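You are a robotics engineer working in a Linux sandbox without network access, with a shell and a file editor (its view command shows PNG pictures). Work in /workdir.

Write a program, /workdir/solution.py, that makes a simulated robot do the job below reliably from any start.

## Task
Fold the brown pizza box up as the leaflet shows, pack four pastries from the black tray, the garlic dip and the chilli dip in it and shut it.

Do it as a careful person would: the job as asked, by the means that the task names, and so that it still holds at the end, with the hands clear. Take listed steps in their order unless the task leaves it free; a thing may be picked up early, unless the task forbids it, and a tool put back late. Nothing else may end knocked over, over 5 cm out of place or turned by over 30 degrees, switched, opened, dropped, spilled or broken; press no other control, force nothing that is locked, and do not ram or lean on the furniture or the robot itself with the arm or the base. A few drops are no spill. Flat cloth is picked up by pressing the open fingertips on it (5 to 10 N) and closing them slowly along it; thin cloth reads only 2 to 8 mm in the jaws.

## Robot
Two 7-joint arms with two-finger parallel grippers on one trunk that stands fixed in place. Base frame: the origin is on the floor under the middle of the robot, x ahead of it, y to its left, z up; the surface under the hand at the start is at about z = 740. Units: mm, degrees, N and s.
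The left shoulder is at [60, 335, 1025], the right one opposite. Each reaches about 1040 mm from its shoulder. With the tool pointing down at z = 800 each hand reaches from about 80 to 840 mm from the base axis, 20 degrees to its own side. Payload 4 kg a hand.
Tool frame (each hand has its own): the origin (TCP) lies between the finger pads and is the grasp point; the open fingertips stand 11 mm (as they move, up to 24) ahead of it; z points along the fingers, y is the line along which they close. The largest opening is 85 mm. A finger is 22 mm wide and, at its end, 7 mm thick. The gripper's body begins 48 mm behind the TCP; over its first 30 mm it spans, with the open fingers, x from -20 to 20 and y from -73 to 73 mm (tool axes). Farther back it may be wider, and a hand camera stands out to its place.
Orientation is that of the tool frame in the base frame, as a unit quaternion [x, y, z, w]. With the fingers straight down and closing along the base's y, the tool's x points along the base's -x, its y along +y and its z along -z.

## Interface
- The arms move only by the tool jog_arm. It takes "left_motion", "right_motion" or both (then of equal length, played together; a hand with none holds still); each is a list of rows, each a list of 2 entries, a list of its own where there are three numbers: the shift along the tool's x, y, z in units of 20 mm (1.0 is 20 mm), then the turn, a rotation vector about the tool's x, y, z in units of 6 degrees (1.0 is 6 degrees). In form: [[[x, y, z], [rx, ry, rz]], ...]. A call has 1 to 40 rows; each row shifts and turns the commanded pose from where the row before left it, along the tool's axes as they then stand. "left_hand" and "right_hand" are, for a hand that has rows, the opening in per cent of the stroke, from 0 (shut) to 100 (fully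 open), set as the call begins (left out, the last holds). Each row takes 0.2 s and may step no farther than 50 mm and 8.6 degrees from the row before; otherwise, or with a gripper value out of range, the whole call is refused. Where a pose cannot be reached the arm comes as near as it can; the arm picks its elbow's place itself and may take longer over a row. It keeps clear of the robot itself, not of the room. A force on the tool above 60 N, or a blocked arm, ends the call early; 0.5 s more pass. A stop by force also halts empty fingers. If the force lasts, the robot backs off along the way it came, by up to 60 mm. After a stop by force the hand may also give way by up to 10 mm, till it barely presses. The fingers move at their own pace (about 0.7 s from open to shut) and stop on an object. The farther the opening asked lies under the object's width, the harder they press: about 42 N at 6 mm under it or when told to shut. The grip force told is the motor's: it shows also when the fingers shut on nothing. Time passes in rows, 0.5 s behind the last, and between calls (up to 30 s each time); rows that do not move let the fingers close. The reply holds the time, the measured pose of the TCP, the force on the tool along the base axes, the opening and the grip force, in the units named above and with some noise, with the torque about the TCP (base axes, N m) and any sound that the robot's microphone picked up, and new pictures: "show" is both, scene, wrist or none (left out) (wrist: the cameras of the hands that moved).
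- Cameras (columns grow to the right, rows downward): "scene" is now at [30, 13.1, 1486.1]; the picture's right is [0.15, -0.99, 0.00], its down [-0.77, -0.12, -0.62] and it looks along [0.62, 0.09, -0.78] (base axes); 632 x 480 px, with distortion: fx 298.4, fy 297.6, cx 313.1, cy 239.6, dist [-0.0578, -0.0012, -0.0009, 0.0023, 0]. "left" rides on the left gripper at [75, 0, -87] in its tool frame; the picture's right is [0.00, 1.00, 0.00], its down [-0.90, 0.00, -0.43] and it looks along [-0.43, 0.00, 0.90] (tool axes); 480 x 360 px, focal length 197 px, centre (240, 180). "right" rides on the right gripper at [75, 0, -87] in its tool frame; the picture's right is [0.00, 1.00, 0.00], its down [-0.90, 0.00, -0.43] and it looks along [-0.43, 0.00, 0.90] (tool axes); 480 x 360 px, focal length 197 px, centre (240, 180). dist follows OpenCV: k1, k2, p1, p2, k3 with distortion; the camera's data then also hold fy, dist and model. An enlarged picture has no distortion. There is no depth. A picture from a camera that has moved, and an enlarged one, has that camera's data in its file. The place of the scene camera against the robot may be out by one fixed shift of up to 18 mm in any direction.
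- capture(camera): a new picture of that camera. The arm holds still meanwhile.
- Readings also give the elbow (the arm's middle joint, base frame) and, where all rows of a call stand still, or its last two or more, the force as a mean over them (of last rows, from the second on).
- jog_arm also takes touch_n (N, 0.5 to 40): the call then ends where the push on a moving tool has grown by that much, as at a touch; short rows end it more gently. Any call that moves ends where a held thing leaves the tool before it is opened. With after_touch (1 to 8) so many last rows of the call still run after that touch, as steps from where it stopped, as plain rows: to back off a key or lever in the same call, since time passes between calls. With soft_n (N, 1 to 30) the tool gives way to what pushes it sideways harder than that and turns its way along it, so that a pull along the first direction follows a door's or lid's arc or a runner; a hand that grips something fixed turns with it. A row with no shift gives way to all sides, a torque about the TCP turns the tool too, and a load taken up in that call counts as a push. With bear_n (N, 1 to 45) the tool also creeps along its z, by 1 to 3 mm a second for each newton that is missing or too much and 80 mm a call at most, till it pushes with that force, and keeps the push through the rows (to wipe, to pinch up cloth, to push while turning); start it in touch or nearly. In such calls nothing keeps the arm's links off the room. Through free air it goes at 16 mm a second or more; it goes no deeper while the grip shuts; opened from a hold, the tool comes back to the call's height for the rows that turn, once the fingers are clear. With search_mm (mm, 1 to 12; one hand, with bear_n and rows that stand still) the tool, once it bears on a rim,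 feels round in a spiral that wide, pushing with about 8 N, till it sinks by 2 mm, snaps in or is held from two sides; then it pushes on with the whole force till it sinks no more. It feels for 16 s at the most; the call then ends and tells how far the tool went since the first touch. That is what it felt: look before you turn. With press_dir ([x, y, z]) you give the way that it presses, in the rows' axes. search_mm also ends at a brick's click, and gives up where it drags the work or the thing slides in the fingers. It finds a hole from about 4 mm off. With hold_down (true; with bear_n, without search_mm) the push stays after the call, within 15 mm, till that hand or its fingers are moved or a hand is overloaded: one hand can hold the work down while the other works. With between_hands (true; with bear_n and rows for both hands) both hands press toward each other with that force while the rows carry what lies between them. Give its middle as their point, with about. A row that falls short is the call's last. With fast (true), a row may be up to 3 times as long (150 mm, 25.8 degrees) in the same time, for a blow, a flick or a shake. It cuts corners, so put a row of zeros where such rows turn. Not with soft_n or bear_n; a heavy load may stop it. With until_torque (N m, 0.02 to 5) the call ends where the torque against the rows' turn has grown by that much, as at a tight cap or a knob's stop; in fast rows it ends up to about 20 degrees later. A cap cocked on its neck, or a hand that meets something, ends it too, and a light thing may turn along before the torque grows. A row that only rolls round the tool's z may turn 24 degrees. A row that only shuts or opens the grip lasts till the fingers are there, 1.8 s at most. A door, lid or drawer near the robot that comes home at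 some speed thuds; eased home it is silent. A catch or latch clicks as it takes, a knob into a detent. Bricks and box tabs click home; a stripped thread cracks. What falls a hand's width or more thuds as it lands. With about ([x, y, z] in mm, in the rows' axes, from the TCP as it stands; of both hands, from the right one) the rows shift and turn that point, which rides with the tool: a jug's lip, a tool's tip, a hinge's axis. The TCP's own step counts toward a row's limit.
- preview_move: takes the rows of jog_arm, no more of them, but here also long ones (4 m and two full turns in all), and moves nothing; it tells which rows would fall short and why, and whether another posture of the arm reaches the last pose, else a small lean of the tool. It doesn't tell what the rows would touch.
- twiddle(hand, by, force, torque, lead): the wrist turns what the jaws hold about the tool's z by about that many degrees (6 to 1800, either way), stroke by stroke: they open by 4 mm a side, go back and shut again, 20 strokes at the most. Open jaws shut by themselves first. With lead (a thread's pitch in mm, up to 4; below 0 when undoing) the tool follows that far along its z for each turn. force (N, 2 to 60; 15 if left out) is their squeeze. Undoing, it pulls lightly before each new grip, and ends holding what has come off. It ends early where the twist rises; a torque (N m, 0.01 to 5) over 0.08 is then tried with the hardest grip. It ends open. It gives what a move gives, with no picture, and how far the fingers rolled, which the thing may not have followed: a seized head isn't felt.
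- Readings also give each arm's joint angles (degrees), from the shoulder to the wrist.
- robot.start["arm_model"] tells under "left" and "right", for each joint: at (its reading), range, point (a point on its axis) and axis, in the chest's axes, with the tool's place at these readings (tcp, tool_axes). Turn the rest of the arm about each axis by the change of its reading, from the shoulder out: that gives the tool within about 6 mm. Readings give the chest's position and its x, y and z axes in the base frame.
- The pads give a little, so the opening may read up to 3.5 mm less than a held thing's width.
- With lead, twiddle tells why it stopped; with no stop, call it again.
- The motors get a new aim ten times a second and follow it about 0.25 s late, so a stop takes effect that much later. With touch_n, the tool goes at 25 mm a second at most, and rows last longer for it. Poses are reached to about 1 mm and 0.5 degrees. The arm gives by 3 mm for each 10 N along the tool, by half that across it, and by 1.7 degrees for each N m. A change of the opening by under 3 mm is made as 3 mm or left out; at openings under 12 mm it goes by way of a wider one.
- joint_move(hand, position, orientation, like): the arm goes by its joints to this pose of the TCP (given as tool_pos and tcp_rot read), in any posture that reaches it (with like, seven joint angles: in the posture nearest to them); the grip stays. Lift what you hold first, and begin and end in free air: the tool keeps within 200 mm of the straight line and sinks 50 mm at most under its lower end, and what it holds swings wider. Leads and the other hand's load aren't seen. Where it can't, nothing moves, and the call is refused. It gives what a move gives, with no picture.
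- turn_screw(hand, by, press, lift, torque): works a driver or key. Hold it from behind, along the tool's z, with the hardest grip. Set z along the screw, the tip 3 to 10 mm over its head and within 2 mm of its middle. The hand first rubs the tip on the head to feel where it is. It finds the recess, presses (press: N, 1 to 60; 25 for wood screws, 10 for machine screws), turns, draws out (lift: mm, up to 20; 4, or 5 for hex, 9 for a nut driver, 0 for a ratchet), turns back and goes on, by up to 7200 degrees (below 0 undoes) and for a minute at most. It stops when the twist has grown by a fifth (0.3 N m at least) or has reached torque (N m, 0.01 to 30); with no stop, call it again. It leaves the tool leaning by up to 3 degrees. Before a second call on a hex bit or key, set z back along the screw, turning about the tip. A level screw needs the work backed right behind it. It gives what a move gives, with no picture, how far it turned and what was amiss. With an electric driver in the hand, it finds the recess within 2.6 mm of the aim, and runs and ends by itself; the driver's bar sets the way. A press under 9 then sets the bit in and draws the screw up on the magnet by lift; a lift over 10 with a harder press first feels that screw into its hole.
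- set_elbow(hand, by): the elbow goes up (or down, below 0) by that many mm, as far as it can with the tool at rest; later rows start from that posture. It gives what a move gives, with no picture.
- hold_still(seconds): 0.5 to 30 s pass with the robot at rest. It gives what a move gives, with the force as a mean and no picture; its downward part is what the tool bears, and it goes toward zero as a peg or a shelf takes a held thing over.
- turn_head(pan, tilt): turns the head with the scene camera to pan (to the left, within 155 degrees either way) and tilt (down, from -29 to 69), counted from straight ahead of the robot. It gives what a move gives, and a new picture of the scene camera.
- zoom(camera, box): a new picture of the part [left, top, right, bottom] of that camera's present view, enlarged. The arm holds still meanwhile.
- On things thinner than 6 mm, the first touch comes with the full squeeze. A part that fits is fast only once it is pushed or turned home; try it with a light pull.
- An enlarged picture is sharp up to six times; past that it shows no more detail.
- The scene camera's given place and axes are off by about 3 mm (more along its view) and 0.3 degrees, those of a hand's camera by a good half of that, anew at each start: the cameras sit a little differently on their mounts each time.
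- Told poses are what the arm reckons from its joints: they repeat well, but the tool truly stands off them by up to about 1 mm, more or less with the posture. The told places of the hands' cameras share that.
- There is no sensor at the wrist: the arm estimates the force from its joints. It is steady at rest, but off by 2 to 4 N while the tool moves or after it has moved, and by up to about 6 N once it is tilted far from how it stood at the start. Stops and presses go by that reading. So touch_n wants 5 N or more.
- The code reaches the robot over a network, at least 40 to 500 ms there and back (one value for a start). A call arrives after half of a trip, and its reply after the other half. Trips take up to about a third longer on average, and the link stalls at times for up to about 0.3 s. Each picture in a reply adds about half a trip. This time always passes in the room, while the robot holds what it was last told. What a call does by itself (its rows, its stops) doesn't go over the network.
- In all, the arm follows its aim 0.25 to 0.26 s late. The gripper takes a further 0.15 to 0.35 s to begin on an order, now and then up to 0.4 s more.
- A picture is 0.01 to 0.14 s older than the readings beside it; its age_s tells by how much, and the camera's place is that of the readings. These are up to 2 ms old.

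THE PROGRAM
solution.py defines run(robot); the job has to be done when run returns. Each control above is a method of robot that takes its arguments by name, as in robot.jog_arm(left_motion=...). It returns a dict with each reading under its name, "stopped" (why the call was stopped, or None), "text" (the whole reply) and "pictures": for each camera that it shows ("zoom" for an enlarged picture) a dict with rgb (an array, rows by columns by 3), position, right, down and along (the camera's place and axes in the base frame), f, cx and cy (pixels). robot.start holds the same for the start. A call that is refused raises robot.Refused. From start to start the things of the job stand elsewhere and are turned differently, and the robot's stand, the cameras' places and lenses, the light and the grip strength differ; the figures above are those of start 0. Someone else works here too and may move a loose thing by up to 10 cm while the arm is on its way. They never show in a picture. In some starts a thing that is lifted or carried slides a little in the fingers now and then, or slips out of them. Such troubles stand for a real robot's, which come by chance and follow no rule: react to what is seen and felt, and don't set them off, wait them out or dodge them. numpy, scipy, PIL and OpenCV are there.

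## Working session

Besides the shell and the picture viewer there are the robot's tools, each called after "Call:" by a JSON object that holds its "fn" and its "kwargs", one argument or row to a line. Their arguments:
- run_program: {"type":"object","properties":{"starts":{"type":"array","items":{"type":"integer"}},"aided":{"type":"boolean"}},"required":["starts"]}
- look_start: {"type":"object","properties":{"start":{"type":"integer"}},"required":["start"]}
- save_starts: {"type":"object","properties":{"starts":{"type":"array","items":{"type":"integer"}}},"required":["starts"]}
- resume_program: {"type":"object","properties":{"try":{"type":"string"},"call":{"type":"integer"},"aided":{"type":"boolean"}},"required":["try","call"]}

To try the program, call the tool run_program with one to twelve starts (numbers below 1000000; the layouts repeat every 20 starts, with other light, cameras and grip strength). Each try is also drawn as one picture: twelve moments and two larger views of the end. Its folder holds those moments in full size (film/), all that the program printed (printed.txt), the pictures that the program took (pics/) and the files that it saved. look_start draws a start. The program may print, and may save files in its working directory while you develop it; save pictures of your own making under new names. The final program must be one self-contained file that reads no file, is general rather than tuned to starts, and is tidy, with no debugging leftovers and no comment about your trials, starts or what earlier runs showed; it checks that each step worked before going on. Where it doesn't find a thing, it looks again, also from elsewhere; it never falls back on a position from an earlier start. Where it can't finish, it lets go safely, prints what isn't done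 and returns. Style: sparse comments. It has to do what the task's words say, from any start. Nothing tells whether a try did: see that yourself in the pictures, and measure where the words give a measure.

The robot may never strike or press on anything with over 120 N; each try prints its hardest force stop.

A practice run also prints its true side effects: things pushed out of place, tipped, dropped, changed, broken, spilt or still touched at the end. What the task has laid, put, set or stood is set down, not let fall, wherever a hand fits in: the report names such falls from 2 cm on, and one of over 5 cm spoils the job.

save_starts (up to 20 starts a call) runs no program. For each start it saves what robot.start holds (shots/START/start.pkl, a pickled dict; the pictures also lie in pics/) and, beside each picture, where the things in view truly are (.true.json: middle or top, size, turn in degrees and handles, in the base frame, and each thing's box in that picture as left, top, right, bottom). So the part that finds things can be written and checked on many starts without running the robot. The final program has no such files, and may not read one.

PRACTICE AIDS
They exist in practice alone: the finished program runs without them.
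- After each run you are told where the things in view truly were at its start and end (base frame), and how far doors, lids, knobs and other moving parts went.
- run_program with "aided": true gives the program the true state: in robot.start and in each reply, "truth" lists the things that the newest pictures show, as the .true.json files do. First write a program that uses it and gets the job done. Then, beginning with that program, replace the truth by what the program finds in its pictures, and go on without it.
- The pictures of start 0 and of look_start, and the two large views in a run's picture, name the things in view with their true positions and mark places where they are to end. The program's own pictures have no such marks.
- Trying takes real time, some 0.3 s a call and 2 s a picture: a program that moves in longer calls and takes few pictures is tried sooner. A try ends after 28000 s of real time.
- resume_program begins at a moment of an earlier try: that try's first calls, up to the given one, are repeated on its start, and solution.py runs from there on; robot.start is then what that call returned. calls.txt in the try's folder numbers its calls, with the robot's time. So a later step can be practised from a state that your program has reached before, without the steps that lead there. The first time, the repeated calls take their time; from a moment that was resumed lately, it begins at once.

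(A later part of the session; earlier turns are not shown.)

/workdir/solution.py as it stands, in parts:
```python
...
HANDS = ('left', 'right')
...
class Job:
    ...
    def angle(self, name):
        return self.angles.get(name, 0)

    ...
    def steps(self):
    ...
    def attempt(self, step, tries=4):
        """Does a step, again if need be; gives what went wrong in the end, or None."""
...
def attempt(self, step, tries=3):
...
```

Call:
{"fn": "run_program", "kwargs": {
  "starts": [253,256],
  "aided": true
}}

```text
start 253: the program ran to its end; ended at 507 s after 227 calls; force stops 0; side effects: none; picture: runs/089_start253/film.png
truly, at the start (base frame, mm): brown pizza box middle [447.0, -62.0, 741.0], turned 163.0 degrees; pastry middle [597.0, 275.0, 755.0], turned 93.0 degrees; brown pizza box inside top [446.0, -63.0, 743.0], turned 163.0 degrees; pastry middle [665.0, 282.0, 755.0], turned 90.0 degrees; pastry middle [461.0, 262.0, 755.0], turned 99.0 degrees; pastry middle [529.0, 269.0, 755.0], turned 96.0 degrees; garlic dip middle [526.0, -520.0, 756.0], turned -115.0 degrees; chilli dip middle [444.0, -482.0, 756.0], turned -115.0 degrees; black tray middle [563.0, 272.0, 745.0], turned 95.0 degrees; brown pizza box inner wall middle [496.0, 95.0, 741.0], turned to -0.0 degrees (shut 90.0, open 0.0); brown pizza box wall top middle [487.0, 68.0, 741.0], turned to -0.0 degrees (shut 90.0, open 0.0); brown pizza box back wall middle [415.0, -164.0, 741.0], turned to -0.0 degrees (shut 90.0, open 0.0); brown pizza box front wall middle [479.0, 41.0, 741.0], turned to -0.0 degrees (shut 90.0, open 0.0); brown pizza box left back ear middle [536.0, -202.0, 741.0], turned to 0.0 degrees (shut 90.0, open 0.0); brown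 pizza box right front ear middle [357.0, 79.0, 741.0], turned to -0.0 degrees (shut 90.0, open 0.0); brown pizza box lid middle [385.0, -262.0, 741.0], turned to -0.0 degrees (shut 90.0, open 0.0)
truly, at the end (base frame, mm): brown pizza box middle [486.0, -64.0, 793.0], turned -179.0 degrees; pastry middle [597.0, 275.0, 755.0], turned 93.0 degrees; brown pizza box inside top [486.0, -67.0, 793.0], turned -179.0 degrees; pastry middle [665.0, 282.0, 755.0], turned 90.0 degrees; pastry middle [461.0, 262.0, 755.0], turned 99.0 degrees; pastry middle [529.0, 269.0, 755.0], turned 96.0 degrees; garlic dip middle [526.0, -520.0, 756.0], turned -115.0 degrees; chilli dip middle [444.0, -482.0, 756.0], turned -115.0 degrees; brown pizza box front wall middle [486.0, -17.0, 864.0], turned to 89.4 degrees (shut 90.0, open 0.0); white tray middle [485.0, -501.0, 745.0], turned -115.0 degrees; brown pizza box inner wall middle [486.0, -22.0, 860.0], turned to 91.0 degrees (shut 90.0, open 0.0); brown pizza box lid flap middle [490.0, -351.0, 752.0], turned to 28.6 degrees (shut 90.0, open 0.0); brown pizza box wall top middle [486.0, -35.0, 882.0], turned to 88.1 degrees (shut 90.0, open 0.0); brown pizza box left front ear middle [558.0, -18.0, 861.0], turned to 89.6 degrees (shut 90.0, open 0.0); brown pizza box right front ear middle [413.0, -20.0, 862.0], turned to 89.6 degrees (shut 90.0, open 0.0); black tray middle [563.0, 272.0, 745.0], turned 95.0 degrees
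truly, parts that move: brown pizza box inner wall turns from 90 (shut) to 0 (open) degrees: -0 at the start, -0 to 109.2 on the way, 91 at the end; brown pizza box wall top turns from 90 (shut) to 0 (open) degrees: -0 at the start, -0.1 to 97.2 on the way, 88.1 at the end; brown pizza box back wall turns from 90 (shut) to 0 (open) degrees: -0 at the start, -0 to 90.9 on the way, 38.8 at the end; brown pizza box front wall turns from 90 (shut) to 0 (open) degrees: -0 at the start, -1.9 to 90.7 on the way, 89.4 at the end; brown pizza box left back ear turns from 90 (shut) to 0 (open) degrees: 0 at the start, -68 to 150.8 on the way, 86.7 at the end; brown pizza box right front ear turns from 90 (shut) to 0 (open) degrees: -0 at the start, -62.9 to 143.5 on the way, 89.6 at the end; brown pizza box lid turns from 90 (shut) to 0 (open) degrees: -0 at the start, -0.8 to 2.4 on the way, -0 at the end; brown pizza box left side turns from 90 (shut) to 0 (open) degrees: 0 at the start, 0 to 157.6 on the way, 90.5 at the end

start 256: the program ran to its end; ended at 466 s after 200 calls; force stops 0; side effects: none; picture: runs/089_start256/film.png
truly, at the start (base frame, mm): brown pizza box middle [566.0, 49.0, 741.0], turned 146.0 degrees; pastry middle [598.0, 335.0, 755.0], turned -103.0 degrees; brown pizza box inside top [565.0, 47.0, 743.0], turned 146.0 degrees; pastry middle [664.0, 319.0, 755.0], turned -100.0 degrees; pastry middle [532.0, 351.0, 755.0], turned -106.0 degrees; pastry middle [466.0, 367.0, 755.0], turned -109.0 degrees; garlic dip middle [638.0, -383.0, 756.0], turned 58.0 degrees; chilli dip middle [714.0, -431.0, 756.0], turned 58.0 degrees; brown pizza box left lid wing middle [542.0, -192.0, 741.0], turned to 0.0 degrees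 (shut 90.0, open 0.0); brown pizza box back wall middle [505.0, -40.0, 741.0], turned to -0.0 degrees (shut 90.0, open 0.0); brown pizza box left back ear middle [611.0, -111.0, 741.0], turned to 0.0 degrees (shut 90.0, open 0.0); brown pizza box lid middle [448.0, -124.0, 741.0], turned to -0.0 degrees (shut 90.0, open 0.0); brown pizza box lid flap middle [393.0, -204.0, 741.0], turned to 0.0 degrees (shut 90.0, open 0.0); brown pizza box left side middle [671.0, -23.0, 741.0], turned to 0.0 degrees (shut 90.0, open 0.0); brown pizza box right front ear middle [522.0, 209.0, 741.0], turned to -0.0 degrees (shut 90.0, open 0.0); brown pizza box right lid wing middle [350.0, -61.0, 741.0], turned to 0.0 degrees (shut 90.0, open 0.0)
truly, at the end (base frame, mm): brown pizza box middle [559.0, 48.0, 742.0], turned 180.0 degrees; pastry middle [598.0, 335.0, 755.0], turned -103.0 degrees; brown pizza box inside top [559.0, 46.0, 743.0], turned 180.0 degrees; pastry middle [664.0, 319.0, 755.0], turned -100.0 degrees; pastry middle [532.0, 351.0, 755.0], turned -106.0 degrees; pastry middle [466.0, 367.0, 755.0], turned -109.0 degrees; garlic dip middle [638.0, -383.0, 756.0], turned 58.0 degrees; chilli dip middle [714.0, -431.0, 756.0], turned 58.0 degrees; brown pizza box wall top middle [560.0, 161.0, 784.0], turned to 52.7 degrees (shut 90.0, open 0.0); brown pizza box inner wall middle [560.0, 140.0, 802.0], turned to 41.9 degrees (shut 90.0, open 0.0); black tray middle [565.0, 343.0, 745.0], turned -104.0 degrees; brown pizza box front wall middle [560.0, 146.0, 761.0], turned to 49.7 degrees (shut 90.0, open 0.0); brown pizza box lid flap middle [557.0, -259.0, 742.0], turned to 0.2 degrees (shut 90.0, open 0.0); brown pizza box left front ear middle [633.0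, 127.0, 768.0], turned to 86.2 degrees (shut 90.0, open 0.0); white tray middle [676.0, -407.0, 745.0], turned 58.0 degrees; brown pizza box right front ear middle [489.0, 127.0, 766.0], turned to 88.5 degrees (shut 90.0, open 0.0)
truly, parts that move: brown pizza box left lid wing turns from 90 (shut) to 0 (open) degrees: 0 at the start, 0 to 0.1 on the way, 0.1 at the end; brown pizza box back wall turns from 90 (shut) to 0 (open) degrees: -0 at the start, -0.3 to 14.9 on the way, 0 at the end; brown pizza box left back ear turns from 90 (shut) to 0 (open) degrees: 0 at the start, -38.8 to 144.8 on the way, 82.8 at the end; brown pizza box lid turns from 90 (shut) to 0 (open) degrees: -0 at the start, -0 to 0.1 on the way, 0.1 at the end; brown pizza box lid flap turns from 90 (shut) to 0 (open) degrees: 0 at the start, 0 to 0.2 on the way, 0.2 at the end; brown pizza box left side turns from 90 (shut) to 0 (open) degrees: 0 at the start, 0 to 149.2 on the way, 88.8 at the end; brown pizza box right front ear turns from 90 (shut) to 0 (open) degrees: -0 at the start, -63.5 to 148.7 on the way, 88.5 at the end; brown pizza box right lid wing turns from 90 (shut) to 0 (open) degrees: 0 at the start, 0 to 1.4 on the way, 1.4 at the end
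TROUBLE #137 the box keeps moving ['front_wall:1208', 'hover:921']
TROUBLE #157 the front wall has not taken its creases ['front_wall:1207', 'raise_front:1199']
TROUBLE #177 the front wall has not taken its creases ['front_wall:1207', 'raise_front:1199']
TROUBLE #196 the front wall has not taken its creases ['front_wall:1207', 'raise_front:1199']
FAILED fold the front wall the front wall has not taken its creases
```

```bash
cd /workdir && for s in 253 256; do echo == $s; grep -E "LOC|EST|===|TROUBLE" runs/089_start$s/log.txt | cut -c1-190; done
```

```text
== 253
=== 0 find the blank from call 0
   EST  clicks 0 edge 300.0
=== 1 fold the far side from call 12
   LOC [447.7 -59.2],-17.2 moved=0 score=1.03 err=[0.7 2.8],-0.2 tilt=0 
   LOC [357.5 -50.4],-3.3 moved=26 score=1.23 err=[0.5 2.6],-0.3 tilt=0 
   LOC [357.5 -49.2],-3.3 moved=1 score=1.27 err=[0.5 3.8],-0.3 tilt=0 
   LOC [342.5 -49.7],-0.8 moved=5 score=1.21 err=[1.5 3.3],0.2 tilt=0 
   LOC [342.3 -49.7],-0.8 moved=0 score=0.95 err=[1.3 3.3],0.2 tilt=0 Ls=48
   LOC [341.3 -48.7],-1.0 moved=2 score=0.97 err=[1.3 4.3],0.0 tilt=0 
   EST Ls=93 Lfe=-38 Lbe=-36 clicks 0 edge 300.0
=== 2 fold the near side from call 41
   LOC [341.  -48.9],-1.0 moved=0 score=1.06 err=[1.  4.1],0.0 tilt=0 Ls=93 Lfe=-37 Lbe=-37
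   LOC [484.  -48.7],-0.1 moved=2 score=0.88 err=[1.  4.3],-0.2 tilt=0 Ls=90 Lfe=-37 Lbe=-37
   LOC [482.8 -52.9],0.7 moved=6 score=0.56 err=[1.8 1.1],0.8 tilt=0 Rs=24 Ls=90 Lfe=-37 Lbe=-37
   LOC [484.5 -48.7],0.4 moved=5 score=0.56 err=[2.5 4.3],0.4 tilt=0 Rfe=-34
   EST Rs=90 Ls=93 Rfe=-34 Lfe=-38 Rbe=-36 Lbe=-36 clicks 0 edge 300.0
=== 3 fold the ears from call 73
   LOC [484.  -48.9],0.3 moved=1 score=0.75 err=[2.  4.1],0.3 tilt=0 Lfe=-37 Rbe=-35 Lbe=-37
   LOC [484.5 -49.2],0.1 moved=1 score=0.45 err=[1.5 3.8],0.1 tilt=1 Rfe=81 Lfe=84 Lbe=-37
   LOC [484.2 -50.4],0.3 moved=2 score=0.42 err=[1.2 2.6],0.3 tilt=0 Lfe=84
   EST Rs=83 Ls=82 Rfe=78 Lfe=82 Rbe=88 Lbe=88 clicks 0 edge 300.0
=== 4 fold the front wall from call 103
   LOC [484.5 -50.2],0.2 moved=1 score=0.68 err=[1.5 2.8],0.2 tilt=0 Rs=84 Rfe=81 Rbe=86
   LOC [488.8 -53.4],0.4 moved=6 score=0.46 err=[1.8 2.6],0.4 tilt=0 Rs=87 Ls=83 Rbe=86 Lbe=87 fw=10 wt=5 iw=4
   LOC [488.5 -52.9],0.6 moved=1 score=0.27 err=[0.5 3.1],0.6 tilt=0 Rfe=87 Lfe=87 fw=49 wt=51 iw=31
   LOC [489.  -52.7],0.5 moved=1 score=0.45 err=[1.  3.3],0.5 tilt=0 Rfe=87 Lfe=87 fw=49 wt=51 iw=31
   EST Rs=90 Ls=90 Rfe=90 Lfe=90 Rbe=88 Lbe=88 fw=90 wt=88 iw=92 clicks 0 edge 300.0
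=== 5 lock the tabs from call 142
   LOC [489.2 -55.7],0.6 moved=3 score=0.61 err=[1.2 2.3],0.6 tilt=0 Rs=90 Ls=90 Rfe=90 Lfe=90 fw=90 wt=77 iw=102
   EST Rs=90 Ls=90 Rfe=90 Lfe=90 Rbe=88 Lbe=88 fw=90 wt=88 iw=92 clicks 2 edge 300.0
=== 6 raise the back wall from call 160
   LOC [487.  -49.2],0.8 moved=7 score=0.65 err=[1.  3.8],-0.2 tilt=0 Rs=90 Ls=90 Rfe=90 Lfe=90 fw=89 wt=91 iw=88
   LOC [486.8 -45.2],0.9 moved=4 score=0.80 err=[0.8 3.8],-0.1 tilt=0 Rfe=90 Lfe=90 fw=89 wt=90 iw=90
   LOC [457.  -11.7],18.6 moved=84 score=0.17 err=[-29.   37.3],17.6 tilt=0 Rfe=90 Lfe=90 fw=89 wt=90 iw=90
   EST Rs=90 Ls=90 Rfe=90 Lfe=90 Rbe=88 Lbe=88 fw=90 wt=88 iw=92 bw=40 clicks 2 edge 300.0
=== 7 crease the lid from call 179
   LOC [486.5 -45.4],0.9 moved=0 score=0.70 err=[0.5 3.6],-0.1 tilt=0 Rs=90 Ls=90 Rfe=90 Lfe=90 fw=89 wt=90 iw=90
   LOC [486.5 -43.4],0.8 moved=2 score=0.51 err=[ 0.5 20.6],-0.2 tilt=38 Rfe=90 Lfe=90 fw=89 wt=88 iw=91 flap=29
   EST Rs=90 Ls=90 Rfe=90 Lfe=90 Rbe=88 Lbe=88 fw=90 wt=88 iw=92 bw=38 flap=31 Rw=44 Lw=44 clicks 2 edge 300.0
=== 8 fold the near wing from call 215
   LOC [488.5 -44.9],-0.5 moved=5 score=0.33 err=[ 2.5 19.1],-1.5 tilt=38 Rs=90 Rfe=90 Rbe=86 Lbe=87 flap=29 Rw=43 Lw=43
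   LOC [487.8 -43.4],0.6 moved=4 score=0.81 err=[ 1.8 20.6],-0.4 tilt=39 Rfe=90 Lfe=90 fw=89 wt=88 iw=91 flap=29
   EST Rs=90 Ls=90 Rfe=90 Lfe=90 Rbe=88 Lbe=88 fw=90 wt=88 iw=92 bw=38 flap=31 Rw=94 Lw=44 clicks 2 edge 300.0
== 256
=== 0 find the blank from call 0
   EST  clicks 0 edge 400.0
=== 1 fold the far side from call 12
   LOC [565.9  47.1],-34.3 moved=0 score=1.04 err=[-0.1 -1.9],-0.3 tilt=0 
   LOC [458.8  55.4],-5.5 moved=33 score=1.13 err=[ 0.8 -1.6],0.5 tilt=0 
   LOC [458.8  55.9],-5.4 moved=1 score=1.14 err=[ 0.8 -1.1],0.6 tilt=0 
   LOC [443.2  56.1],-1.7 moved=9 score=1.19 err=[ 1.2 -1.9],0.3 tilt=0 
   LOC [443.   56.9],-1.5 moved=1 score=1.02 err=[ 1.  -1.1],-0.5 tilt=0 Ls=46
   LOC [441.2  55.9],-1.4 moved=2 score=1.03 err=[ 1.2 -1.1],-0.3 tilt=0 Lfe=-15
   EST Ls=89 Lfe=-16 Lbe=-18 clicks 0 edge 400.0
=== 2 fold the near side from call 42
   LOC [441.   56.1],-1.4 moved=0 score=1.23 err=[ 1.  -0.9],-0.3 tilt=0 Ls=88 Lfe=-15 Lbe=-19
   LOC [552.5  50.9],-0.2 moved=2 score=0.81 err=[ 0.5 -1.1],-0.2 tilt=0 Ls=90 Lfe=-15 Lbe=-19
   LOC [552.8  50.4],0.0 moved=1 score=0.73 err=[-0.2 -1.6],0.0 tilt=0 Rs=24 Ls=88 Lfe=-15
   LOC [553.5  49.1],0.1 moved=2 score=0.64 err=[-0.5 -1.9],0.1 tilt=0 
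   EST Rs=91 Ls=89 Rfe=-34 Lfe=-16 Rbe=-34 Lbe=-18 clicks 0 edge 400.0
=== 3 fold the ears from call 74
   LOC [553.8  49.4],0.1 moved=1 score=0.98 err=[-0.2 -1.6],0.1 tilt=0 Lfe=-15 Rbe=-34 Lbe=-19
   LOC [555.   48.9],0.0 moved=2 score=0.50 err=[ 1.  -1.1],0.0 tilt=0 Rfe=86 Lfe=85 Lbe=-19
   LOC [555.   48.6],-0.1 moved=0 score=0.59 err=[ 0.  -1.4],-0.1 tilt=0 
   EST Rs=83 Ls=82 Rfe=84 Lfe=84 Rbe=84 Lbe=84 clicks 0 edge 400.0
=== 4 fold the front wall from call 104
   LOC [555.   48.4],-0.1 moved=0 score=0.68 err=[ 0.  -1.6],-0.1 tilt=0 Rs=85 Rfe=86 Rbe=84
   LOC [558.8  44.9],-0.5 moved=6 score=0.47 err=[ 0.8 -2.1],0.5 tilt=0 Rs=88 Rbe=84 Lbe=83 fw=11 wt=6 iw=5
   LOC [552.2  43.9],0.8 moved=9 score=0.34 err=[-6.8 -3.1],1.8 tilt=0 Rfe=87 Lfe=86 fw=50 wt=53 iw=30
   LOC [558.8  45.4],-0.5 moved=9 score=0.55 err=[-0.2 -1.6],0.5 tilt=0 Rfe=87 Lfe=86 fw=50 wt=53 iw=30
   LOC [552.   43.9],0.9 moved=10 score=0.42 err=[-7.  -3.1],1.9 tilt=0 Rfe=87 Lfe=86 fw=50 wt=53 iw=30
   LOC [558.8  45.4],-0.5 moved=10 score=0.54 err=[-0.2 -1.6],0.5 tilt=0 Rfe=87 Lfe=86 fw=50 wt=53 iw=30
TROUBLE the box keeps moving ['front_wall:1208', 'hover:921']
   EST Rs=83 Ls=82 Rfe=84 Lfe=84 Rbe=84 Lbe=84 fw=48 wt=60 iw=50 clicks 0 edge 400.0
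   LOC [552.   43.9],0.9 moved=10 score=0.43 err=[-7.  -3.1],1.9 tilt=0 Rfe=87 Lfe=86 fw=50 wt=53 iw=30
   LOC [558.5  45.4],-0.5 moved=9 score=0.44 err=[-0.5 -1.6],0.6 tilt=0 Rs=90 Rfe=87 Rbe=84 Lbe=83 fw=50 wt=53 iw=30
   LOC [559.   45.6],-0.5 moved=1 score=0.44 err=[ 0.  -1.4],0.5 tilt=0 Rfe=88 Lfe=86 fw=50 wt=53 iw=39
TROUBLE the front wall has not taken its creases ['front_wall:1207', 'raise_front:1199']
   EST Rs=83 Ls=82 Rfe=84 Lfe=84 Rbe=84 Lbe=84 fw=48 wt=60 iw=60 clicks 0 edge 400.0
   LOC [558.8  45.6],-0.7 moved=1 score=0.52 err=[-0.2 -1.4],0.3 tilt=0 Rfe=88 Lfe=86 fw=50 wt=53 iw=39
   LOC [559.5  45.4],-0.4 moved=1 score=0.45 err=[ 0.5 -1.6],0.6 tilt=0 Rs=92 Ls=89 Rbe=84 Lbe=83 fw=50 wt=53 iw=39
   LOC [559.   45.6],-0.6 moved=1 score=0.44 err=[ 0.  -2.4],-0.6 tilt=0 Rfe=88 Lfe=86 fw=50 wt=53 iw=42
TROUBLE the front wall has not taken its creases ['front_wall:1207', 'raise_front:1199']
   EST Rs=83 Ls=82 Rfe=84 Lfe=84 Rbe=84 Lbe=84 fw=48 wt=60 iw=40 clicks 0 edge 400.0
   LOC [559.2  45.9],-0.4 moved=1 score=0.56 err=[ 0.2 -2.1],-0.4 tilt=0 Rfe=88 Lfe=86 fw=50 wt=53 iw=42
   LOC [559.8  45.6],-0.4 moved=1 score=0.47 err=[ 0.8 -2.4],-0.4 tilt=0 Rs=92 Ls=89 Rbe=84 Lbe=83 fw=50 wt=53 iw=42
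   LOC [553.2  44.6],0.8 moved=9 score=0.32 err=[-5.8 -3.4],0.8 tilt=0 Rfe=88 Lfe=86 fw=50 wt=53 iw=42
TROUBLE the front wall has not taken its creases ['front_wall:1207', 'raise_front:1199']
   EST Rs=83 Ls=82 Rfe=84 Lfe=84 Rbe=84 Lbe=84 fw=48 wt=60 iw=60 clicks 0 edge 400.0
```

```bash
cd /workdir && cat dev/dry.py | head -60; cat runs/088_start253/pics/160_zoom.json; echo; cat src/a_geom.py | sed -n 60,194p
```

```text
import pickle,glob,json,sys,traceback,collections
exec(''.join(open(f'/workdir/src/{n}.py').read() for n in('a_geom','b_vision','c_robot','d_job')))
np.set_printoptions(precision=0,suppress=True)
def hand_points(P, w):
    R = orient(*P[3:]); a = tips(w); S = []
    for g in (-1, 1):
        S += [(0, g * (w / 2 + 4), a - d, 10) for d in (8, 22, 36)] + [(0, g * (w / 4 + 18), -28, 16), (0, g * (46 + w / 8), -62, 19), (0, g * 25, -62, 20)]
    S += [(0, 0, -z, 42) for z in (100, 130)] + [(0, 0, -z, 47) for z in (165, 200, 240, 280, 310)] + [(75, 0, -90, 18), (-45, 0, -115, 22), (55, -25, -165, 26), (55, 25, -165, 26)]
    S = np.array(S, float)
    return P[:3] + S[:, :3] @ R.T, S[:, 3]
src=''.join(open(f'/workdir/src/{n}.py').read() for n in('a_geom','b_vision','c_robot','d_job')).split('\n')
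def where(): 
    f=[f for f in traceback.extract_stack() if f.name in Job.__dict__ and f.name not in('attempt','steps')]
    return '>'.join(f'{x.name}:{x.lineno}' for x in f)
W=collections.defaultdict(dict)
def note(kind,value,limit,s):
    if value<limit: k=(kind,where()); W[k][s]=min(W[k].get(s,1e9),round(value))
class Refused(Exception): pass
for s in map(int,sys.argv[1:] or range(20)):
    d=pickle.load(open(f'/workdir/shots/{s}/start.pkl','rb')); c=dict(d['pictures']['scene']); j=json.load(open(glob.glob(f'/workdir/shots/{s}/**/*scene.json',recursive=True)[0]))
    K=V((c['f'],0,c['cx']),(0,j.get('fy',c['f']),c['cy']),(0,0,1)); K2=K.copy(); K2[1,1]=c['f']; c['rgb']=cv2.undistort(c['rgb'],K,V(*j['dist']),None,K2); v=View(c)
    T={}
    for f in glob.glob(f'/workdir/shots/{s}/**/*.true.json',recursive=True):
        e=json.load(open(f)); e=e if isinstance(e,list) else e.get('things',e)
        for t in e: T[t['name']+str(t.get('centre')) if t['name']=='pastry' else t['name']]=t
    b=T['brown pizza box']; fr=1 if abs(b['yaw'])>90 else -1; B=Frame(*b['centre'][:2],wrap(b['yaw']+180*(fr>0)),fr)
    seen=fit(v,B,{},ALL,25,2)[0]; v.correct((np.eye(3),B.centre-seen.centre))
    goods=[(t['name'],V(*t['centre'][:2],t['yaw']*(t['name']=='pastry'),0)) for t in T.values() if t['name'] in KINDS]
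    class R: start=d; Refused=Refused
    job=Job(R); A=job.arms; job.box=B; job.edge=table_edge(v)
    edge=job.edge; P=np.stack(np.meshgrid(np.arange(edge-192,edge+600,2.5),span(650,2.5),indexing='ij'),-1); m=np.zeros(P.shape[:2],np.uint8)
    ps=V(*[g[1] for g in goods if g[0]=='pastry']); ds=V(*[g[1] for g in goods if g[0]!='pastry'])
    for pts,size in((ps,(150,65)),(ds,(100,55))):
        u=unit(np.linalg.svd(pts[:,:2]-pts[:,:2].mean(0))[2][0]); q=P-pts[:,:2].mean(0); m|=((abs(q@u)<size[0])&(abs(q@V(-u[1],u[0]))<size[1]))
    foot=edge+375; m|=(P[...,0]>foot)&(abs(P[...,1]-B.centre[1]+40)<260)
    room=object.__new__(Room); room.corner=P[0,0]; room.free=(cv2.distanceTransform(1-m,cv2.DIST_L2,5)-cv2.distanceTransform(m,cv2.DIST_L2,5))*2.5; job.room=room
    wd=dict.fromkeys(HANDS,85.); TT=[0]
    def swing(h,t): A.aim[h]=t
    A.swing=swing; A.sync=lambda h:None; A.measured=lambda h:A.aim[h]; A.pressing=lambda h,t,f:t; A.squeeze=lambda h:3; A.force=lambda h:0; A.width=lambda h:(3 if wd[h]<1 and 'start_crease' in where() and 'take_front' not in where() or wd[h]<1 and not job.angle('inner') and 'front_wall' not in where() or 'pinch' in where() and not job.angle('inner') else 9.5 if wd[h]<1 else wd[h])
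    rows=collections.defaultdict(list)
    def row(h,t): A.aim[h]=t; rows[h].append(t); return 0
    A.row=row
    def call(control,**kw):
        TT[0]+=kw.get('seconds',.8); A.clicks=2
        for h in HANDS:
            if h+'_hand' in kw: wd[h]=kw[h+'_hand']*.85
        n=max([len(r) for r in rows.values()]+[0]); TT[0]+=.2*n
        for i in range(n):
            Ps={h:rows[h][i] if rows[h] else A.aim[h] for h in HANDS}; pts={h:hand_points(Ps[h],wd[h]) for h in HANDS}
            (p,r),(q,t)=pts.values(); note('hands',(norm(p[:,None]-q)-r[:,None]-t).min(),8,s)
            for h in HANDS:
                if not rows[h]: continue
                p,r=pts[h]; w=wrist_reach(h,Ps[h]); note('far '+h,718-w,0,s); note('close '+h,w-255,0,s)
                note('az '+h,min(135-Ps[h][3]*SIDE[h],205+Ps[h][3]*SIDE[h]),0,s)
                note('robot',(p[:,0]-r-PLATE)[p[:,2]-r<745].min(initial=99),2,s)
                k=(p[:,2]-r<TABLE+223)&(abs(p[:,1]-B.centre[1]+40)<260+r); note('leaflet',((foot+(p[:,2]-TABLE)*.6-p[:,0])*.857-r)[k].min(initial=99),8,s)
                low=p[:,2]-r<TABLE+12
                if low.any() and 'pack' not in where(): note('tray',min(room.clearance(x[None])-y for x,y in zip(p[low],r[low])),0,s)
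                if 'pack' in where() and not any(k in where() for k in('set_down','filled')): note('box',job.room_for(Ps[h],wd[h],34 if h in A.taken_at else 11),4,s)
                if 'pack' not in where(): note('goods',min((np.maximum(norm(p[:,:2]-g[1][:2])-30,p[:,2]-TABLE-29)-r).min() for g in goods) if not job.packed else 99,3,s)
{"position": [26.5, -0.1, 1480.8], "right": [-0.0012, -1.0, 0.0], "down": [-0.8182, 0.001, -0.5749], "along": [0.5749, -0.0007, -0.8182], "f": 873.9, "cx": 194.0, "cy": 189.8, "age_s": 0.025}
def orient(azimuth, lean_x=0., lean_y=0.):
    return rot(V(-lean_y, lean_x, 0), np.hypot(lean_x, lean_y)) @ rot(Z, azimuth) @ np.diag([1., -1., -1.])


def posed(position, R, near):
    """The pose of this position and rotation matrix whose azimuth is nearest to `near`."""
    lean = -unit(R[:2, 2]) * np.degrees(np.arccos(min(1, -R[2, 2])))
    azimuth = -heading(orient(0, *lean).T @ R[:, 0])
    return np.r_[position, near + wrap(azimuth - near), lean]


def tips(width):
    """How far the fingertips stand ahead of the TCP at this opening."""
    return np.sqrt(57.15 ** 2 - (width / 2 - 5) ** 2) - 32.6


def pose(point, azimuth, lean=(0, 0), at=(0, 0, tips(0))):
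    """The pose that puts the tool's point `at` on `point`."""
    return np.r_[V(*point) - orient(azimuth, *lean) @ V(*at), azimuth, lean]


def shift(tool, offset):
    return tool + np.r_[offset, 0, 0, 0]


def drawn_back(tool, distance):
    return shift(tool, -distance * orient(*tool[3:])[:, 2])


class Frame:
    """The box's floor: x to the far side, y to the front wall, which is on the left if front is 1."""

    def __init__(self, x, y, yaw, front):
        self.centre, self.yaw, self.front = V(x, y, TABLE), yaw, front
        self.axes = rot(Z, yaw) @ np.diag([1., front, 1.])

    def vec(self, x, y, z=0):
        return self.axes @ V(x, y, z)

    def point(self, x, y, z=0):
        return self.centre + self.vec(x, y, z)

    def place(self, points):
        return self.centre + points @ self.axes.T

    def local(self, points):
        return (points - self.centre) @ self.axes

    def pose(self, point, azimuth, lean=(0, 0), at=(0, 0, tips(0))):
        return pose(self.point(*point), self.yaw + self.front * azimuth, self.vec(*lean)[:2],
                    (at[0], self.front * at[1], at[2]))

    def moved(self, x, y, yaw=0):
        return Frame(self.centre[0] + x, self.centre[1] + y, self.yaw + yaw, self.front)

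    def facing(self, front):
        return Frame(*self.centre[:2], self.yaw, front)


def blank():
    """Panel -> (parent, direction away from its crease, flat outline that begins with the crease)."""
    def across(half0, y0, half1, y1):
        return [(half0, y0), (-half0, y0), (-half1, y1), (half1, y1)]
    panels = {'floor': (None, (0, 1), across(101.5, -81.5, 101.5, 81.5)),
              'front': ('floor', (0, 1), across(103, 81.5, 103, 133)),
              'rim': ('front', (0, 1), across(99, 133, 99, 140)),
              'inner': ('rim', (0, 1), across(99, 140, 95.7, 188.4)),
              'back': ('floor', (0, -1), across(103, -81.5, 103, -132.5)),
              'lid': ('back', (0, -1), across(96.5, -132.5, 96.5, -285.5)),
              'flap': ('lid', (0, -1), across(92, -285.5, 80.5, -328.5))}
    side = V((101.5, -78.3), (101.5, 78.3), (153, 78.3), (153, -78.3))
    ear = V((105.5, 78.3), (151.3, 78.3), (151.3, 117.6), (141, 138.2), (105.5, 138.2))
    wing = V((96.5, -279), (96.5, -139), (110, -143.2), (121.7, -153), (131.6, -168), (140.7, -185), (140.7, -262.4))
    for where, sx in (('far', 1), ('near', -1)):
        panels[f'{where} side'] = ('floor', (sx, 0), side * (sx, 1))
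        panels[f'{where} wing'] = ('lid', (sx, 0), wing * (sx, 1))
        for end, sy in (('front', 1), ('back', -1)):
            panels[f'{where} {end} ear'] = (f'{where} side', (0, sy), ear * (sx, sy))
    return {name: (parent, V(*out, 0), np.c_[V(*outline), np.full(len(outline), CARD / 2)])
            for name, (parent, out, outline) in panels.items()}


PANELS = blank()


def folded(angles):
    """Panel -> (rotation, offset) that take it from the flat blank to these crease angles."""
    placed = {}
    for name, (parent, out, outline) in PANELS.items():
        R, t = placed[parent] if parent else (np.eye(3), np.zeros(3))
        turn = rot(np.cross(out, Z), angles.get(name, 0))
        placed[name] = R @ turn, t + R @ (outline[0] - turn @ outline[0])
    return placed


def corners(angles, names):
    return np.vstack([PANELS[name][2] @ R.T + t for name, (R, t) in folded(angles).items() if name in names])


def dotted(a, b, step=10):
    count = max(1, round(norm(b - a) / step))
    return a + (b - a) * ((np.arange(count) + .5) / count)[:, None]


def rims(angles):
    """Points along the edges of all panels."""
    return outlines(tuple(angles.items()))


@functools.lru_cache(2)
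def outlines(angles):
    panels = [PANELS[name][2] @ R.T + t for name, (R, t) in folded(dict(angles)).items()]
    return np.vstack([dotted(a, b, 6) for panel in panels for a, b in zip(panel, np.roll(panel, -1, 0))])


def outward(outline):
    """The outward normals of a flat convex outline's edges."""
    normals = unit(np.cross(np.roll(outline, -1, 0) - outline, Z))
    return normals * np.sign(((outline - outline.mean(0)) * normals).sum(1))[:, None]


def cut_edges(name):
    """Points on a panel's cut edges and the outward normals there."""
    outline = PANELS[name][2]
    creases = [(out, own[0]) for child, (parent, out, own) in PANELS.items() if parent and name in (child, parent)]
    edges = [(a, b, n) for a, b, n in zip(outline, np.roll(outline, -1, 0), outward(outline))
             if all(abs((a - at) @ out) + abs((b - at) @ out) > 1 for out, at in creases)]
    if name == 'floor':
        edges = [(V(37.5 * sx, y, CARD / 2), V(74.6 * sx, y, CARD / 2), n)
                 for sx in (1, -1) for y, n in ((73.6, Y), (77.6, -Y))]
    rows = V(*[(p, n) for a, b, n in edges for p in dotted(a, b)]).reshape(-1, 2, 3)
    return rows[:, 0], rows[:, 1]


EDGES = {name: cut_edges(name) for name in PANELS}
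```

```bash
cd /workdir && cat > dev/replay.py <<'E'
# replay.py RUN : runs the try's own solution.py on its recorded pictures with ideal arms; prints what it believed
import sys,glob,json,pickle,traceback,copy
run=glob.glob(f'/workdir/runs/{sys.argv[1]}*')[0]
exec(open(run+'/solution.py').read().split('\nimport pickle, traceback')[0])
np.set_printoptions(precision=1,suppress=True,linewidth=200)
def load(p):
    d=json.load(open(p[:-3]+'json')); d['rgb']=cv2.imread(p)[...,::-1].copy(); return d
num=lambda f:int(f.split('/')[-1].split('_')[0])
Z_=sorted(glob.glob(run+'/pics/*_zoom.png'),key=num); head=sorted(glob.glob(run+'/pics/*_scene.png'),key=num)[1]
class Refused(Exception): pass
class R: start=pickle.load(open('/workdir/shots/0/start.pkl','rb')); Refused=Refused
job=Job(R); A=job.arms; wd=dict.fromkeys(HANDS,85.); cur=[None]
def where(): return '>'.join(f.name for f in traceback.extract_stack() if f.name in Job.__dict__ and f.name not in('attempt','steps'))
def swing(h,t): A.aim[h]=t
A.swing=swing; A.sync=lambda h:None; A.measured=lambda h:A.aim[h]; A.pressing=lambda h,t,f:t; A.squeeze=lambda h:5; A.force=lambda h:0
EMPTY=len(sys.argv)>2
A.width=lambda h:(wd[h] if wd[h]>7 else (0 if EMPTY else 3) if where().endswith('start_crease') else 3 if not job.angle('inner')>80 and not where().endswith('front_wall') else 9.5)
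def call(control,**kw):
    A.clicks=2
    for h in HANDS:
        if h+'_hand' in kw: wd[h]=kw[h+'_hand']*.85
    r={'text':'','stopped':None}
    if control=='turn_head': r['pictures']={'scene':load(head)}
    if control=='zoom':
        if not Z_: sys.exit()
        cur[0]=Z_.pop(0); d=load(cur[0]); r['pictures']={'zoom':d}
        if kw['camera']=='scene':
            b=kw['box']; s=d['rgb'].shape[1]/(b[2]-b[0]); cx=(job.head.middle[0]-b[0])*s
            if abs(cx-d['cx'])>8 or abs(job.head.f*s-d['f'])>20: print('   (window differs)',round(cx),d['cx'],round(job.head.f*s),d['f'])
    return r
A.call=call
_fit=fit
def fit(view,box,angles,names,reach,turn,depth=False):
    r=_fit(view,box,angles,names,reach,turn,depth); print(f'  {num(cur[0])} {where()} r={reach}',r[0].centre[:2],round(r[0].yaw,1),f's={r[1]:.2f}'); return r
_m=Job.measure
SH=lambda:' '.join(f"{''.join(w[0] for w in k.split()) if ' ' in k else k}={v:.0f}" for k,v in job.angles.items())
def measure(self,*a): _m(self,*a); print('  measured',a[1].keys(),SH())
Job.measure=measure
for i,(name,step) in enumerate(job.steps()[:12]):
    def logged():
        try: step()
        except Trouble as e: print('TROUBLE',e); raise
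        finally: print('   EST',SH())
    print('===',i,name)
    pickle.dump((job.fix,job.box and job.box.__dict__,job.angles),open(f'/tmp/{sys.argv[1]}_{i}.pkl','wb'))
    if job.attempt(logged): break
E
(python3 dev/replay.py 088_start253 > /tmp/r253.txt 2>&1 &  python3 dev/replay.py 088_start256 empty > /tmp/r256.txt 2>&1; wait); grep -v "r=110" /tmp/r253.txt | sed -n '/=== 2/,$p' | head -50; echo; sed -n '/=== 3/,$p' /tmp/r256.txt | head -80
```

```text
(no output)
```

```bash
cd /workdir && tail -8 /tmp/r253.txt; tail -5 /tmp/r256.txt; ls runs/088*
```

```text
Traceback (most recent call last):
  File "/workdir/dev/replay.py", line 9, in <module>
    Z_=sorted(glob.glob(run+'/pics/*_zoom.png'),key=num); head=sorted(glob.glob(run+'/pics/*_scene.png'),key=num)[1]
                        ~~~^~~~~~~~~~~~~~~~~~~
TypeError: unsupported operand type(s) for +: 'function' and 'str'
Traceback (most recent call last):
  File "/workdir/dev/replay.py", line 9, in <module>
    Z_=sorted(glob.glob(run+'/pics/*_zoom.png'),key=num); head=sorted(glob.glob(run+'/pics/*_scene.png'),key=num)[1]
                        ~~~^~~~~~~~~~~~~~~~~~~
TypeError: unsupported operand type(s) for +: 'function' and 'str'
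runs/088_start250:
calls.txt
film
film.png
pics
printed.txt
solution.py

runs/088_start251:
calls.txt
film
film.png
pics
printed.txt
solution.py

runs/088_start252:
calls.txt
film
film.png
pics
printed.txt
solution.py

runs/088_start253:
calls.txt
film
film.png
pics
printed.txt
solution.py

runs/088_start254:
calls.txt
film
film.png
pics
printed.txt
solution.py

runs/088_start255:
calls.txt
film
film.png
pics
printed.txt
solution.py

runs/088_start256:
calls.txt
film
film.png
pics
printed.txt
solution.py

runs/088_start257:
calls.txt
film
film.png
pics
printed.txt
solution.py

runs/088_start258:
calls.txt
film
film.png
pics
printed.txt
solution.py

runs/088_start259:
calls.txt
film
film.png
pics
printed.txt
solution.py
```

```bash
cd /workdir && sed -i 's/^run=/RUN=/; s/open(run+/open(RUN+/; s/glob.glob(run+/glob.glob(RUN+/g' dev/replay.py && (python3 dev/replay.py 088_start253 > /tmp/r253.txt 2>&1 &  python3 dev/replay.py 088_start256 empty > /tmp/r256.txt 2>&1; wait); cat /tmp/r253.txt | sed -n '/=== 2/,$p' | head -50; echo; sed -n '/=== 3/,$p' /tmp/r256.txt | head -90; tail -3 /tmp/r256.txt
```

```text
=== 2 fold the near side
   (window differs) 198 196.9 802 779.4
  57 near_side>lift_near_side>pinch>hover>locate r=16 [341.7 -46.6] -1.0 s=0.81
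  57 near_side>lift_near_side>pinch>hover>locate r=110 [341.7 -46.6] -1.0 s=0.81
  63 near_side>lift_near_side>locate r=16 [479.2 -46.4] -0.3 s=0.74
  63 near_side>lift_near_side>locate r=110 [479.2 -46.4] -0.3 s=0.74
  80 near_side>locate r=16 [480.2 -52.6] 0.2 s=0.47
  80 near_side>locate r=110 [480.2 -52.6] 0.2 s=0.47
  92 near_side>locate r=16 [482.2 -45.4] -0.2 s=0.67
  92 near_side>locate r=110 [482.2 -45.4] -0.2 s=0.67
   EST fs=91 ffe=-38 fbe=-36 ns=90 nfe=-34 nbe=-36
=== 3 fold the ears
  95 ears>locate r=16 [481.5 -45.4] -0.3 s=0.72
  95 ears>locate r=110 [481.5 -45.4] -0.3 s=0.72
  112 ears>locate r=16 [483.  -44.9] -0.4 s=0.23
  112 ears>locate r=110 [483.  -44.9] -0.4 s=0.23
  129 ears>locate r=16 [482.  -47.9] -0.4 s=0.34
  129 ears>locate r=110 [482.  -47.9] -0.4 s=0.34
   EST fs=81 ffe=80 fbe=92 ns=83 nfe=76 nbe=88
=== 4 fold the front wall
  133 front_wall>raise_front>lift_front>pinch>hover>locate r=16 [482.5 -48.4] -0.4 s=0.47
  133 front_wall>raise_front>lift_front>pinch>hover>locate r=110 [482.5 -48.4] -0.4 s=0.47
  146 front_wall>raise_front>locate r=16 [488.  -50.6] -0.2 s=0.32
  146 front_wall>raise_front>locate r=110 [488.  -50.6] -0.2 s=0.32
  160 front_wall>raise_front>measure_front>locate r=16 [487.8 -51.9] -0.3 s=0.15
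  160 front_wall>raise_front>measure_front>locate r=110 [492.5 -50.6] -1.4 s=0.10
  161 front_wall>raise_front>measure_front>locate r=16 [482.8 -50.9] 1.0 s=0.19
  161 front_wall>raise_front>measure_front>locate r=200 [492.8 -51.1] -1.4 s=0.19
  163 front_wall>hover>locate r=16 [480.8 -49.9] 0.4 s=0.16
  163 front_wall>hover>locate r=110 [487.8 -52.1] -0.2 s=0.12
  164 front_wall>hover>locate r=16 [488.2 -48.9] -0.3 s=0.18
  164 front_wall>hover>locate r=200 [488.2 -48.9] -0.3 s=0.18
TROUBLE the box was not found
   EST fs=81 ffe=80 fbe=92 ns=83 nfe=76 nbe=88 front=42 rim=45 inner=10
  171 front_wall>raise_front>measure_front>locate r=16 [493.  -50.4] -1.5 s=0.13
  171 front_wall>raise_front>measure_front>locate r=110 [493.  -50.1] -1.4 s=0.12
  172 front_wall>raise_front>measure_front>locate r=16 [488.2 -48.9] -0.3 s=0.18
  172 front_wall>raise_front>measure_front>locate r=200 [488.2 -48.9] -0.3 s=0.18
TROUBLE the box was not found
   EST fs=81 ffe=80 fbe=92 ns=83 nfe=76 nbe=88 front=42 rim=45 inner=10
  179 front_wall>raise_front>measure_front>locate r=16 [492.8 -50.1] -1.4 s=0.13
  179 front_wall>raise_front>measure_front>locate r=110 [492.8 -50.1] -1.4 s=0.13
  180 front_wall>raise_front>measure_front>locate r=16 [488.2 -48.9] -0.3 s=0.18
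  180 front_wall>raise_front>measure_front>locate r=200 [488.2 -48.9] -0.3 s=0.18
TROUBLE the box was not found
   EST fs=81 ffe=80 fbe=92 ns=83 nfe=76 nbe=88 front=42 rim=45 inner=10
  186 front_wall>raise_front>measure_front>locate r=16 [480.8 -49.9] 0.4 s=0.15
  186 front_wall>raise_front>measure_front>locate r=110 [493.  -50.4] -1.4 s=0.13
  187 front_wall>raise_front>measure_front>locate r=16 [488.2 -48.9] -0.3 s=0.19
  187 front_wall>raise_front>measure_front>locate r=200 [488.2 -48.9] -0.3 s=0.19

=== 3 fold the ears
  101 ears>locate r=16 [551.2  50.9] 0.8 s=0.89
  101 ears>locate r=110 [551.2  50.9] 0.8 s=0.89
  118 ears>locate r=16 [550.5  50.2] 1.0 s=0.35
  118 ears>locate r=110 [550.5  50.2] 1.0 s=0.35
  134 ears>locate r=16 [551.   49.7] 1.2 s=0.41
  134 ears>locate r=110 [551.   49.7] 1.2 s=0.41
   EST fs=82 ffe=86 fbe=82 ns=83 nfe=82 nbe=84
=== 4 fold the front wall
  138 front_wall>raise_front>lift_front>pinch>hover>locate r=16 [551.2  49.7] 1.1 s=0.59
  138 front_wall>raise_front>lift_front>pinch>hover>locate r=110 [551.2  49.7] 1.1 s=0.59
  150 front_wall>raise_front>locate r=16 [555.8  49.2] 0.2 s=0.72
  150 front_wall>raise_front>locate r=110 [555.8  49.2] 0.2 s=0.72
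  153 front_wall>raise_front>measure_front>locate r=16 [556.2  49.2] 0.2 s=0.56
  153 front_wall>raise_front>measure_front>locate r=110 [556.2  49.2] 0.2 s=0.56
TROUBLE the front wall has not taken its creases
   EST fs=82 ffe=86 fbe=82 ns=83 nfe=82 nbe=84 front=0 rim=0 inner=0
  166 front_wall>raise_front>measure_front>locate r=16 [559.   46.2] 0.2 s=0.46
  166 front_wall>raise_front>measure_front>locate r=110 [559.   46.2] 0.2 s=0.46
  180 front_wall>raise_front>lift_front>pinch>hover>locate r=16 [552.2  44.9] 0.8 s=0.23
  180 front_wall>raise_front>lift_front>pinch>hover>locate r=110 [552.2  44.9] 0.8 s=0.23
  182 front_wall>raise_front>locate r=16 [552.2  46.4] 1.6 s=0.24
  182 front_wall>raise_front>locate r=110 [563.2  46.4] -0.5 s=0.21
  197 front_wall>raise_front>measure_front>locate r=16 [565.5  39.4] 0.8 s=0.17
  197 front_wall>raise_front>measure_front>locate r=110 [561.5  38.4] 1.6 s=0.21
  199 front_wall>hover>locate r=16 [561.2  38.7] 1.7 s=0.23
  199 front_wall>hover>locate r=110 [561.2  38.7] 1.7 s=0.23
   EST fs=90 ffe=90 fbe=82 ns=90 nfe=90 nbe=84 front=90 rim=88 inner=92
=== 5 lock the tabs
  218 lock_front>pinch>hover>locate r=16 [558.2  41.4] 2.2 s=0.65
  218 lock_front>pinch>hover>locate r=110 [558.2  41.4] 2.2 s=0.65
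   EST fs=90 ffe=90 fbe=82 ns=90 nfe=90 nbe=84 front=90 rim=88 inner=92
=== 6 raise the back wall
  235 back_wall>take_front>pinch>hover>locate r=16 [558.5  41.7] 2.2 s=0.81
  235 back_wall>take_front>pinch>hover>locate r=110 [558.5  41.7] 2.2 s=0.81
  236 back_wall>measure_lid>locate r=16 [558.5  41.4] 2.2 s=0.81
  236 back_wall>measure_lid>locate r=110 [558.5  41.4] 2.2 s=0.81
  238 back_wall>measure_lid>locate r=16 [560.2  37.2] 4.6 s=0.16
  238 back_wall>measure_lid>locate r=110 [528.2  -9.8] 2.2 s=0.44
   EST fs=90 ffe=90 fbe=82 ns=90 nfe=90 nbe=84 front=90 rim=88 inner=92 back=34 floor=0
=== 7 crease the lid
  253 lay_on_lid>take_front>pinch>hover>locate r=16 [558.8  41.7] 2.1 s=0.80
  253 lay_on_lid>take_front>pinch>hover>locate r=110 [558.8  41.7] 2.1 s=0.80
  measured dict_keys(['back']) fs=90 ffe=90 fbe=82 ns=90 nfe=90 nbe=84 front=90 rim=88 inner=92 back=35 floor=0
TROUBLE the far wing is not between the fingers
   EST fs=90 ffe=90 fbe=82 ns=90 nfe=90 nbe=84 front=90 rim=88 inner=92 back=35 floor=0
  254 lay_on_lid>stand_up>measure_lid>locate r=16 [558.8  41.7] 2.1 s=0.80
  254 lay_on_lid>stand_up>measure_lid>locate r=110 [558.8  41.7] 2.1 s=0.80
  256 lay_on_lid>stand_up>measure_lid>locate r=16 [558.5  38.7] 5.2 s=0.18
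  256 lay_on_lid>stand_up>measure_lid>locate r=110 [515.2 -10.6] 2.2 s=0.34
  271 lay_on_lid>take_front>pinch>hover>locate r=16 [558.5  39.9] 2.2 s=0.80
  271 lay_on_lid>take_front>pinch>hover>locate r=110 [558.5  39.9] 2.2 s=0.80
  measured dict_keys(['back']) fs=90 ffe=90 fbe=82 ns=90 nfe=90 nbe=84 front=90 rim=88 inner=92 back=35 floor=0
TROUBLE the far wing is not between the fingers
   EST fs=90 ffe=90 fbe=82 ns=90 nfe=90 nbe=84 front=90 rim=88 inner=92 back=35 floor=0
  272 lay_on_lid>stand_up>measure_lid>locate r=16 [558.5  39.9] 2.2 s=0.79
  272 lay_on_lid>stand_up>measure_lid>locate r=110 [558.5  39.9] 2.2 s=0.79
  274 lay_on_lid>stand_up>measure_lid>locate r=16 [557.8  36.9] 5.4 s=0.16
  274 lay_on_lid>stand_up>measure_lid>locate r=110 [528.8 -11.6] 2.1 s=0.44
  289 lay_on_lid>take_front>pinch>hover>locate r=16 [559.2  39.9] 2.5 s=0.81
  289 lay_on_lid>take_front>pinch>hover>locate r=110 [559.2  39.9] 2.5 s=0.81
  measured dict_keys(['back']) fs=90 ffe=90 fbe=82 ns=90 nfe=90 nbe=84 front=90 rim=88 inner=92 back=30 floor=0
TROUBLE the far wing is not between the fingers
   EST fs=90 ffe=90 fbe=82 ns=90 nfe=90 nbe=84 front=90 rim=88 inner=92 back=30 floor=0
  290 lay_on_lid>stand_up>measure_lid>locate r=16 [559.2  39.9] 2.5 s=0.81
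  290 lay_on_lid>stand_up>measure_lid>locate r=110 [559.2  39.9] 2.5 s=0.81
  292 lay_on_lid>stand_up>measure_lid>locate r=16 [560.8  33.2] 4.6 s=0.16
  292 lay_on_lid>stand_up>measure_lid>locate r=110 [508.2  34.2] -4.7 s=0.20
   EST fs=90 ffe=90 fbe=82 ns=90 nfe=90 nbe=84 front=90 rim=88 inner=92 back=30 floor=30
  292 lay_on_lid>stand_up>measure_lid>locate r=16 [560.8  33.2] 4.6 s=0.16
  292 lay_on_lid>stand_up>measure_lid>locate r=110 [508.2  34.2] -4.7 s=0.20
   EST fs=90 ffe=90 fbe=82 ns=90 nfe=90 nbe=84 front=90 rim=88 inner=92 back=30 floor=30
```

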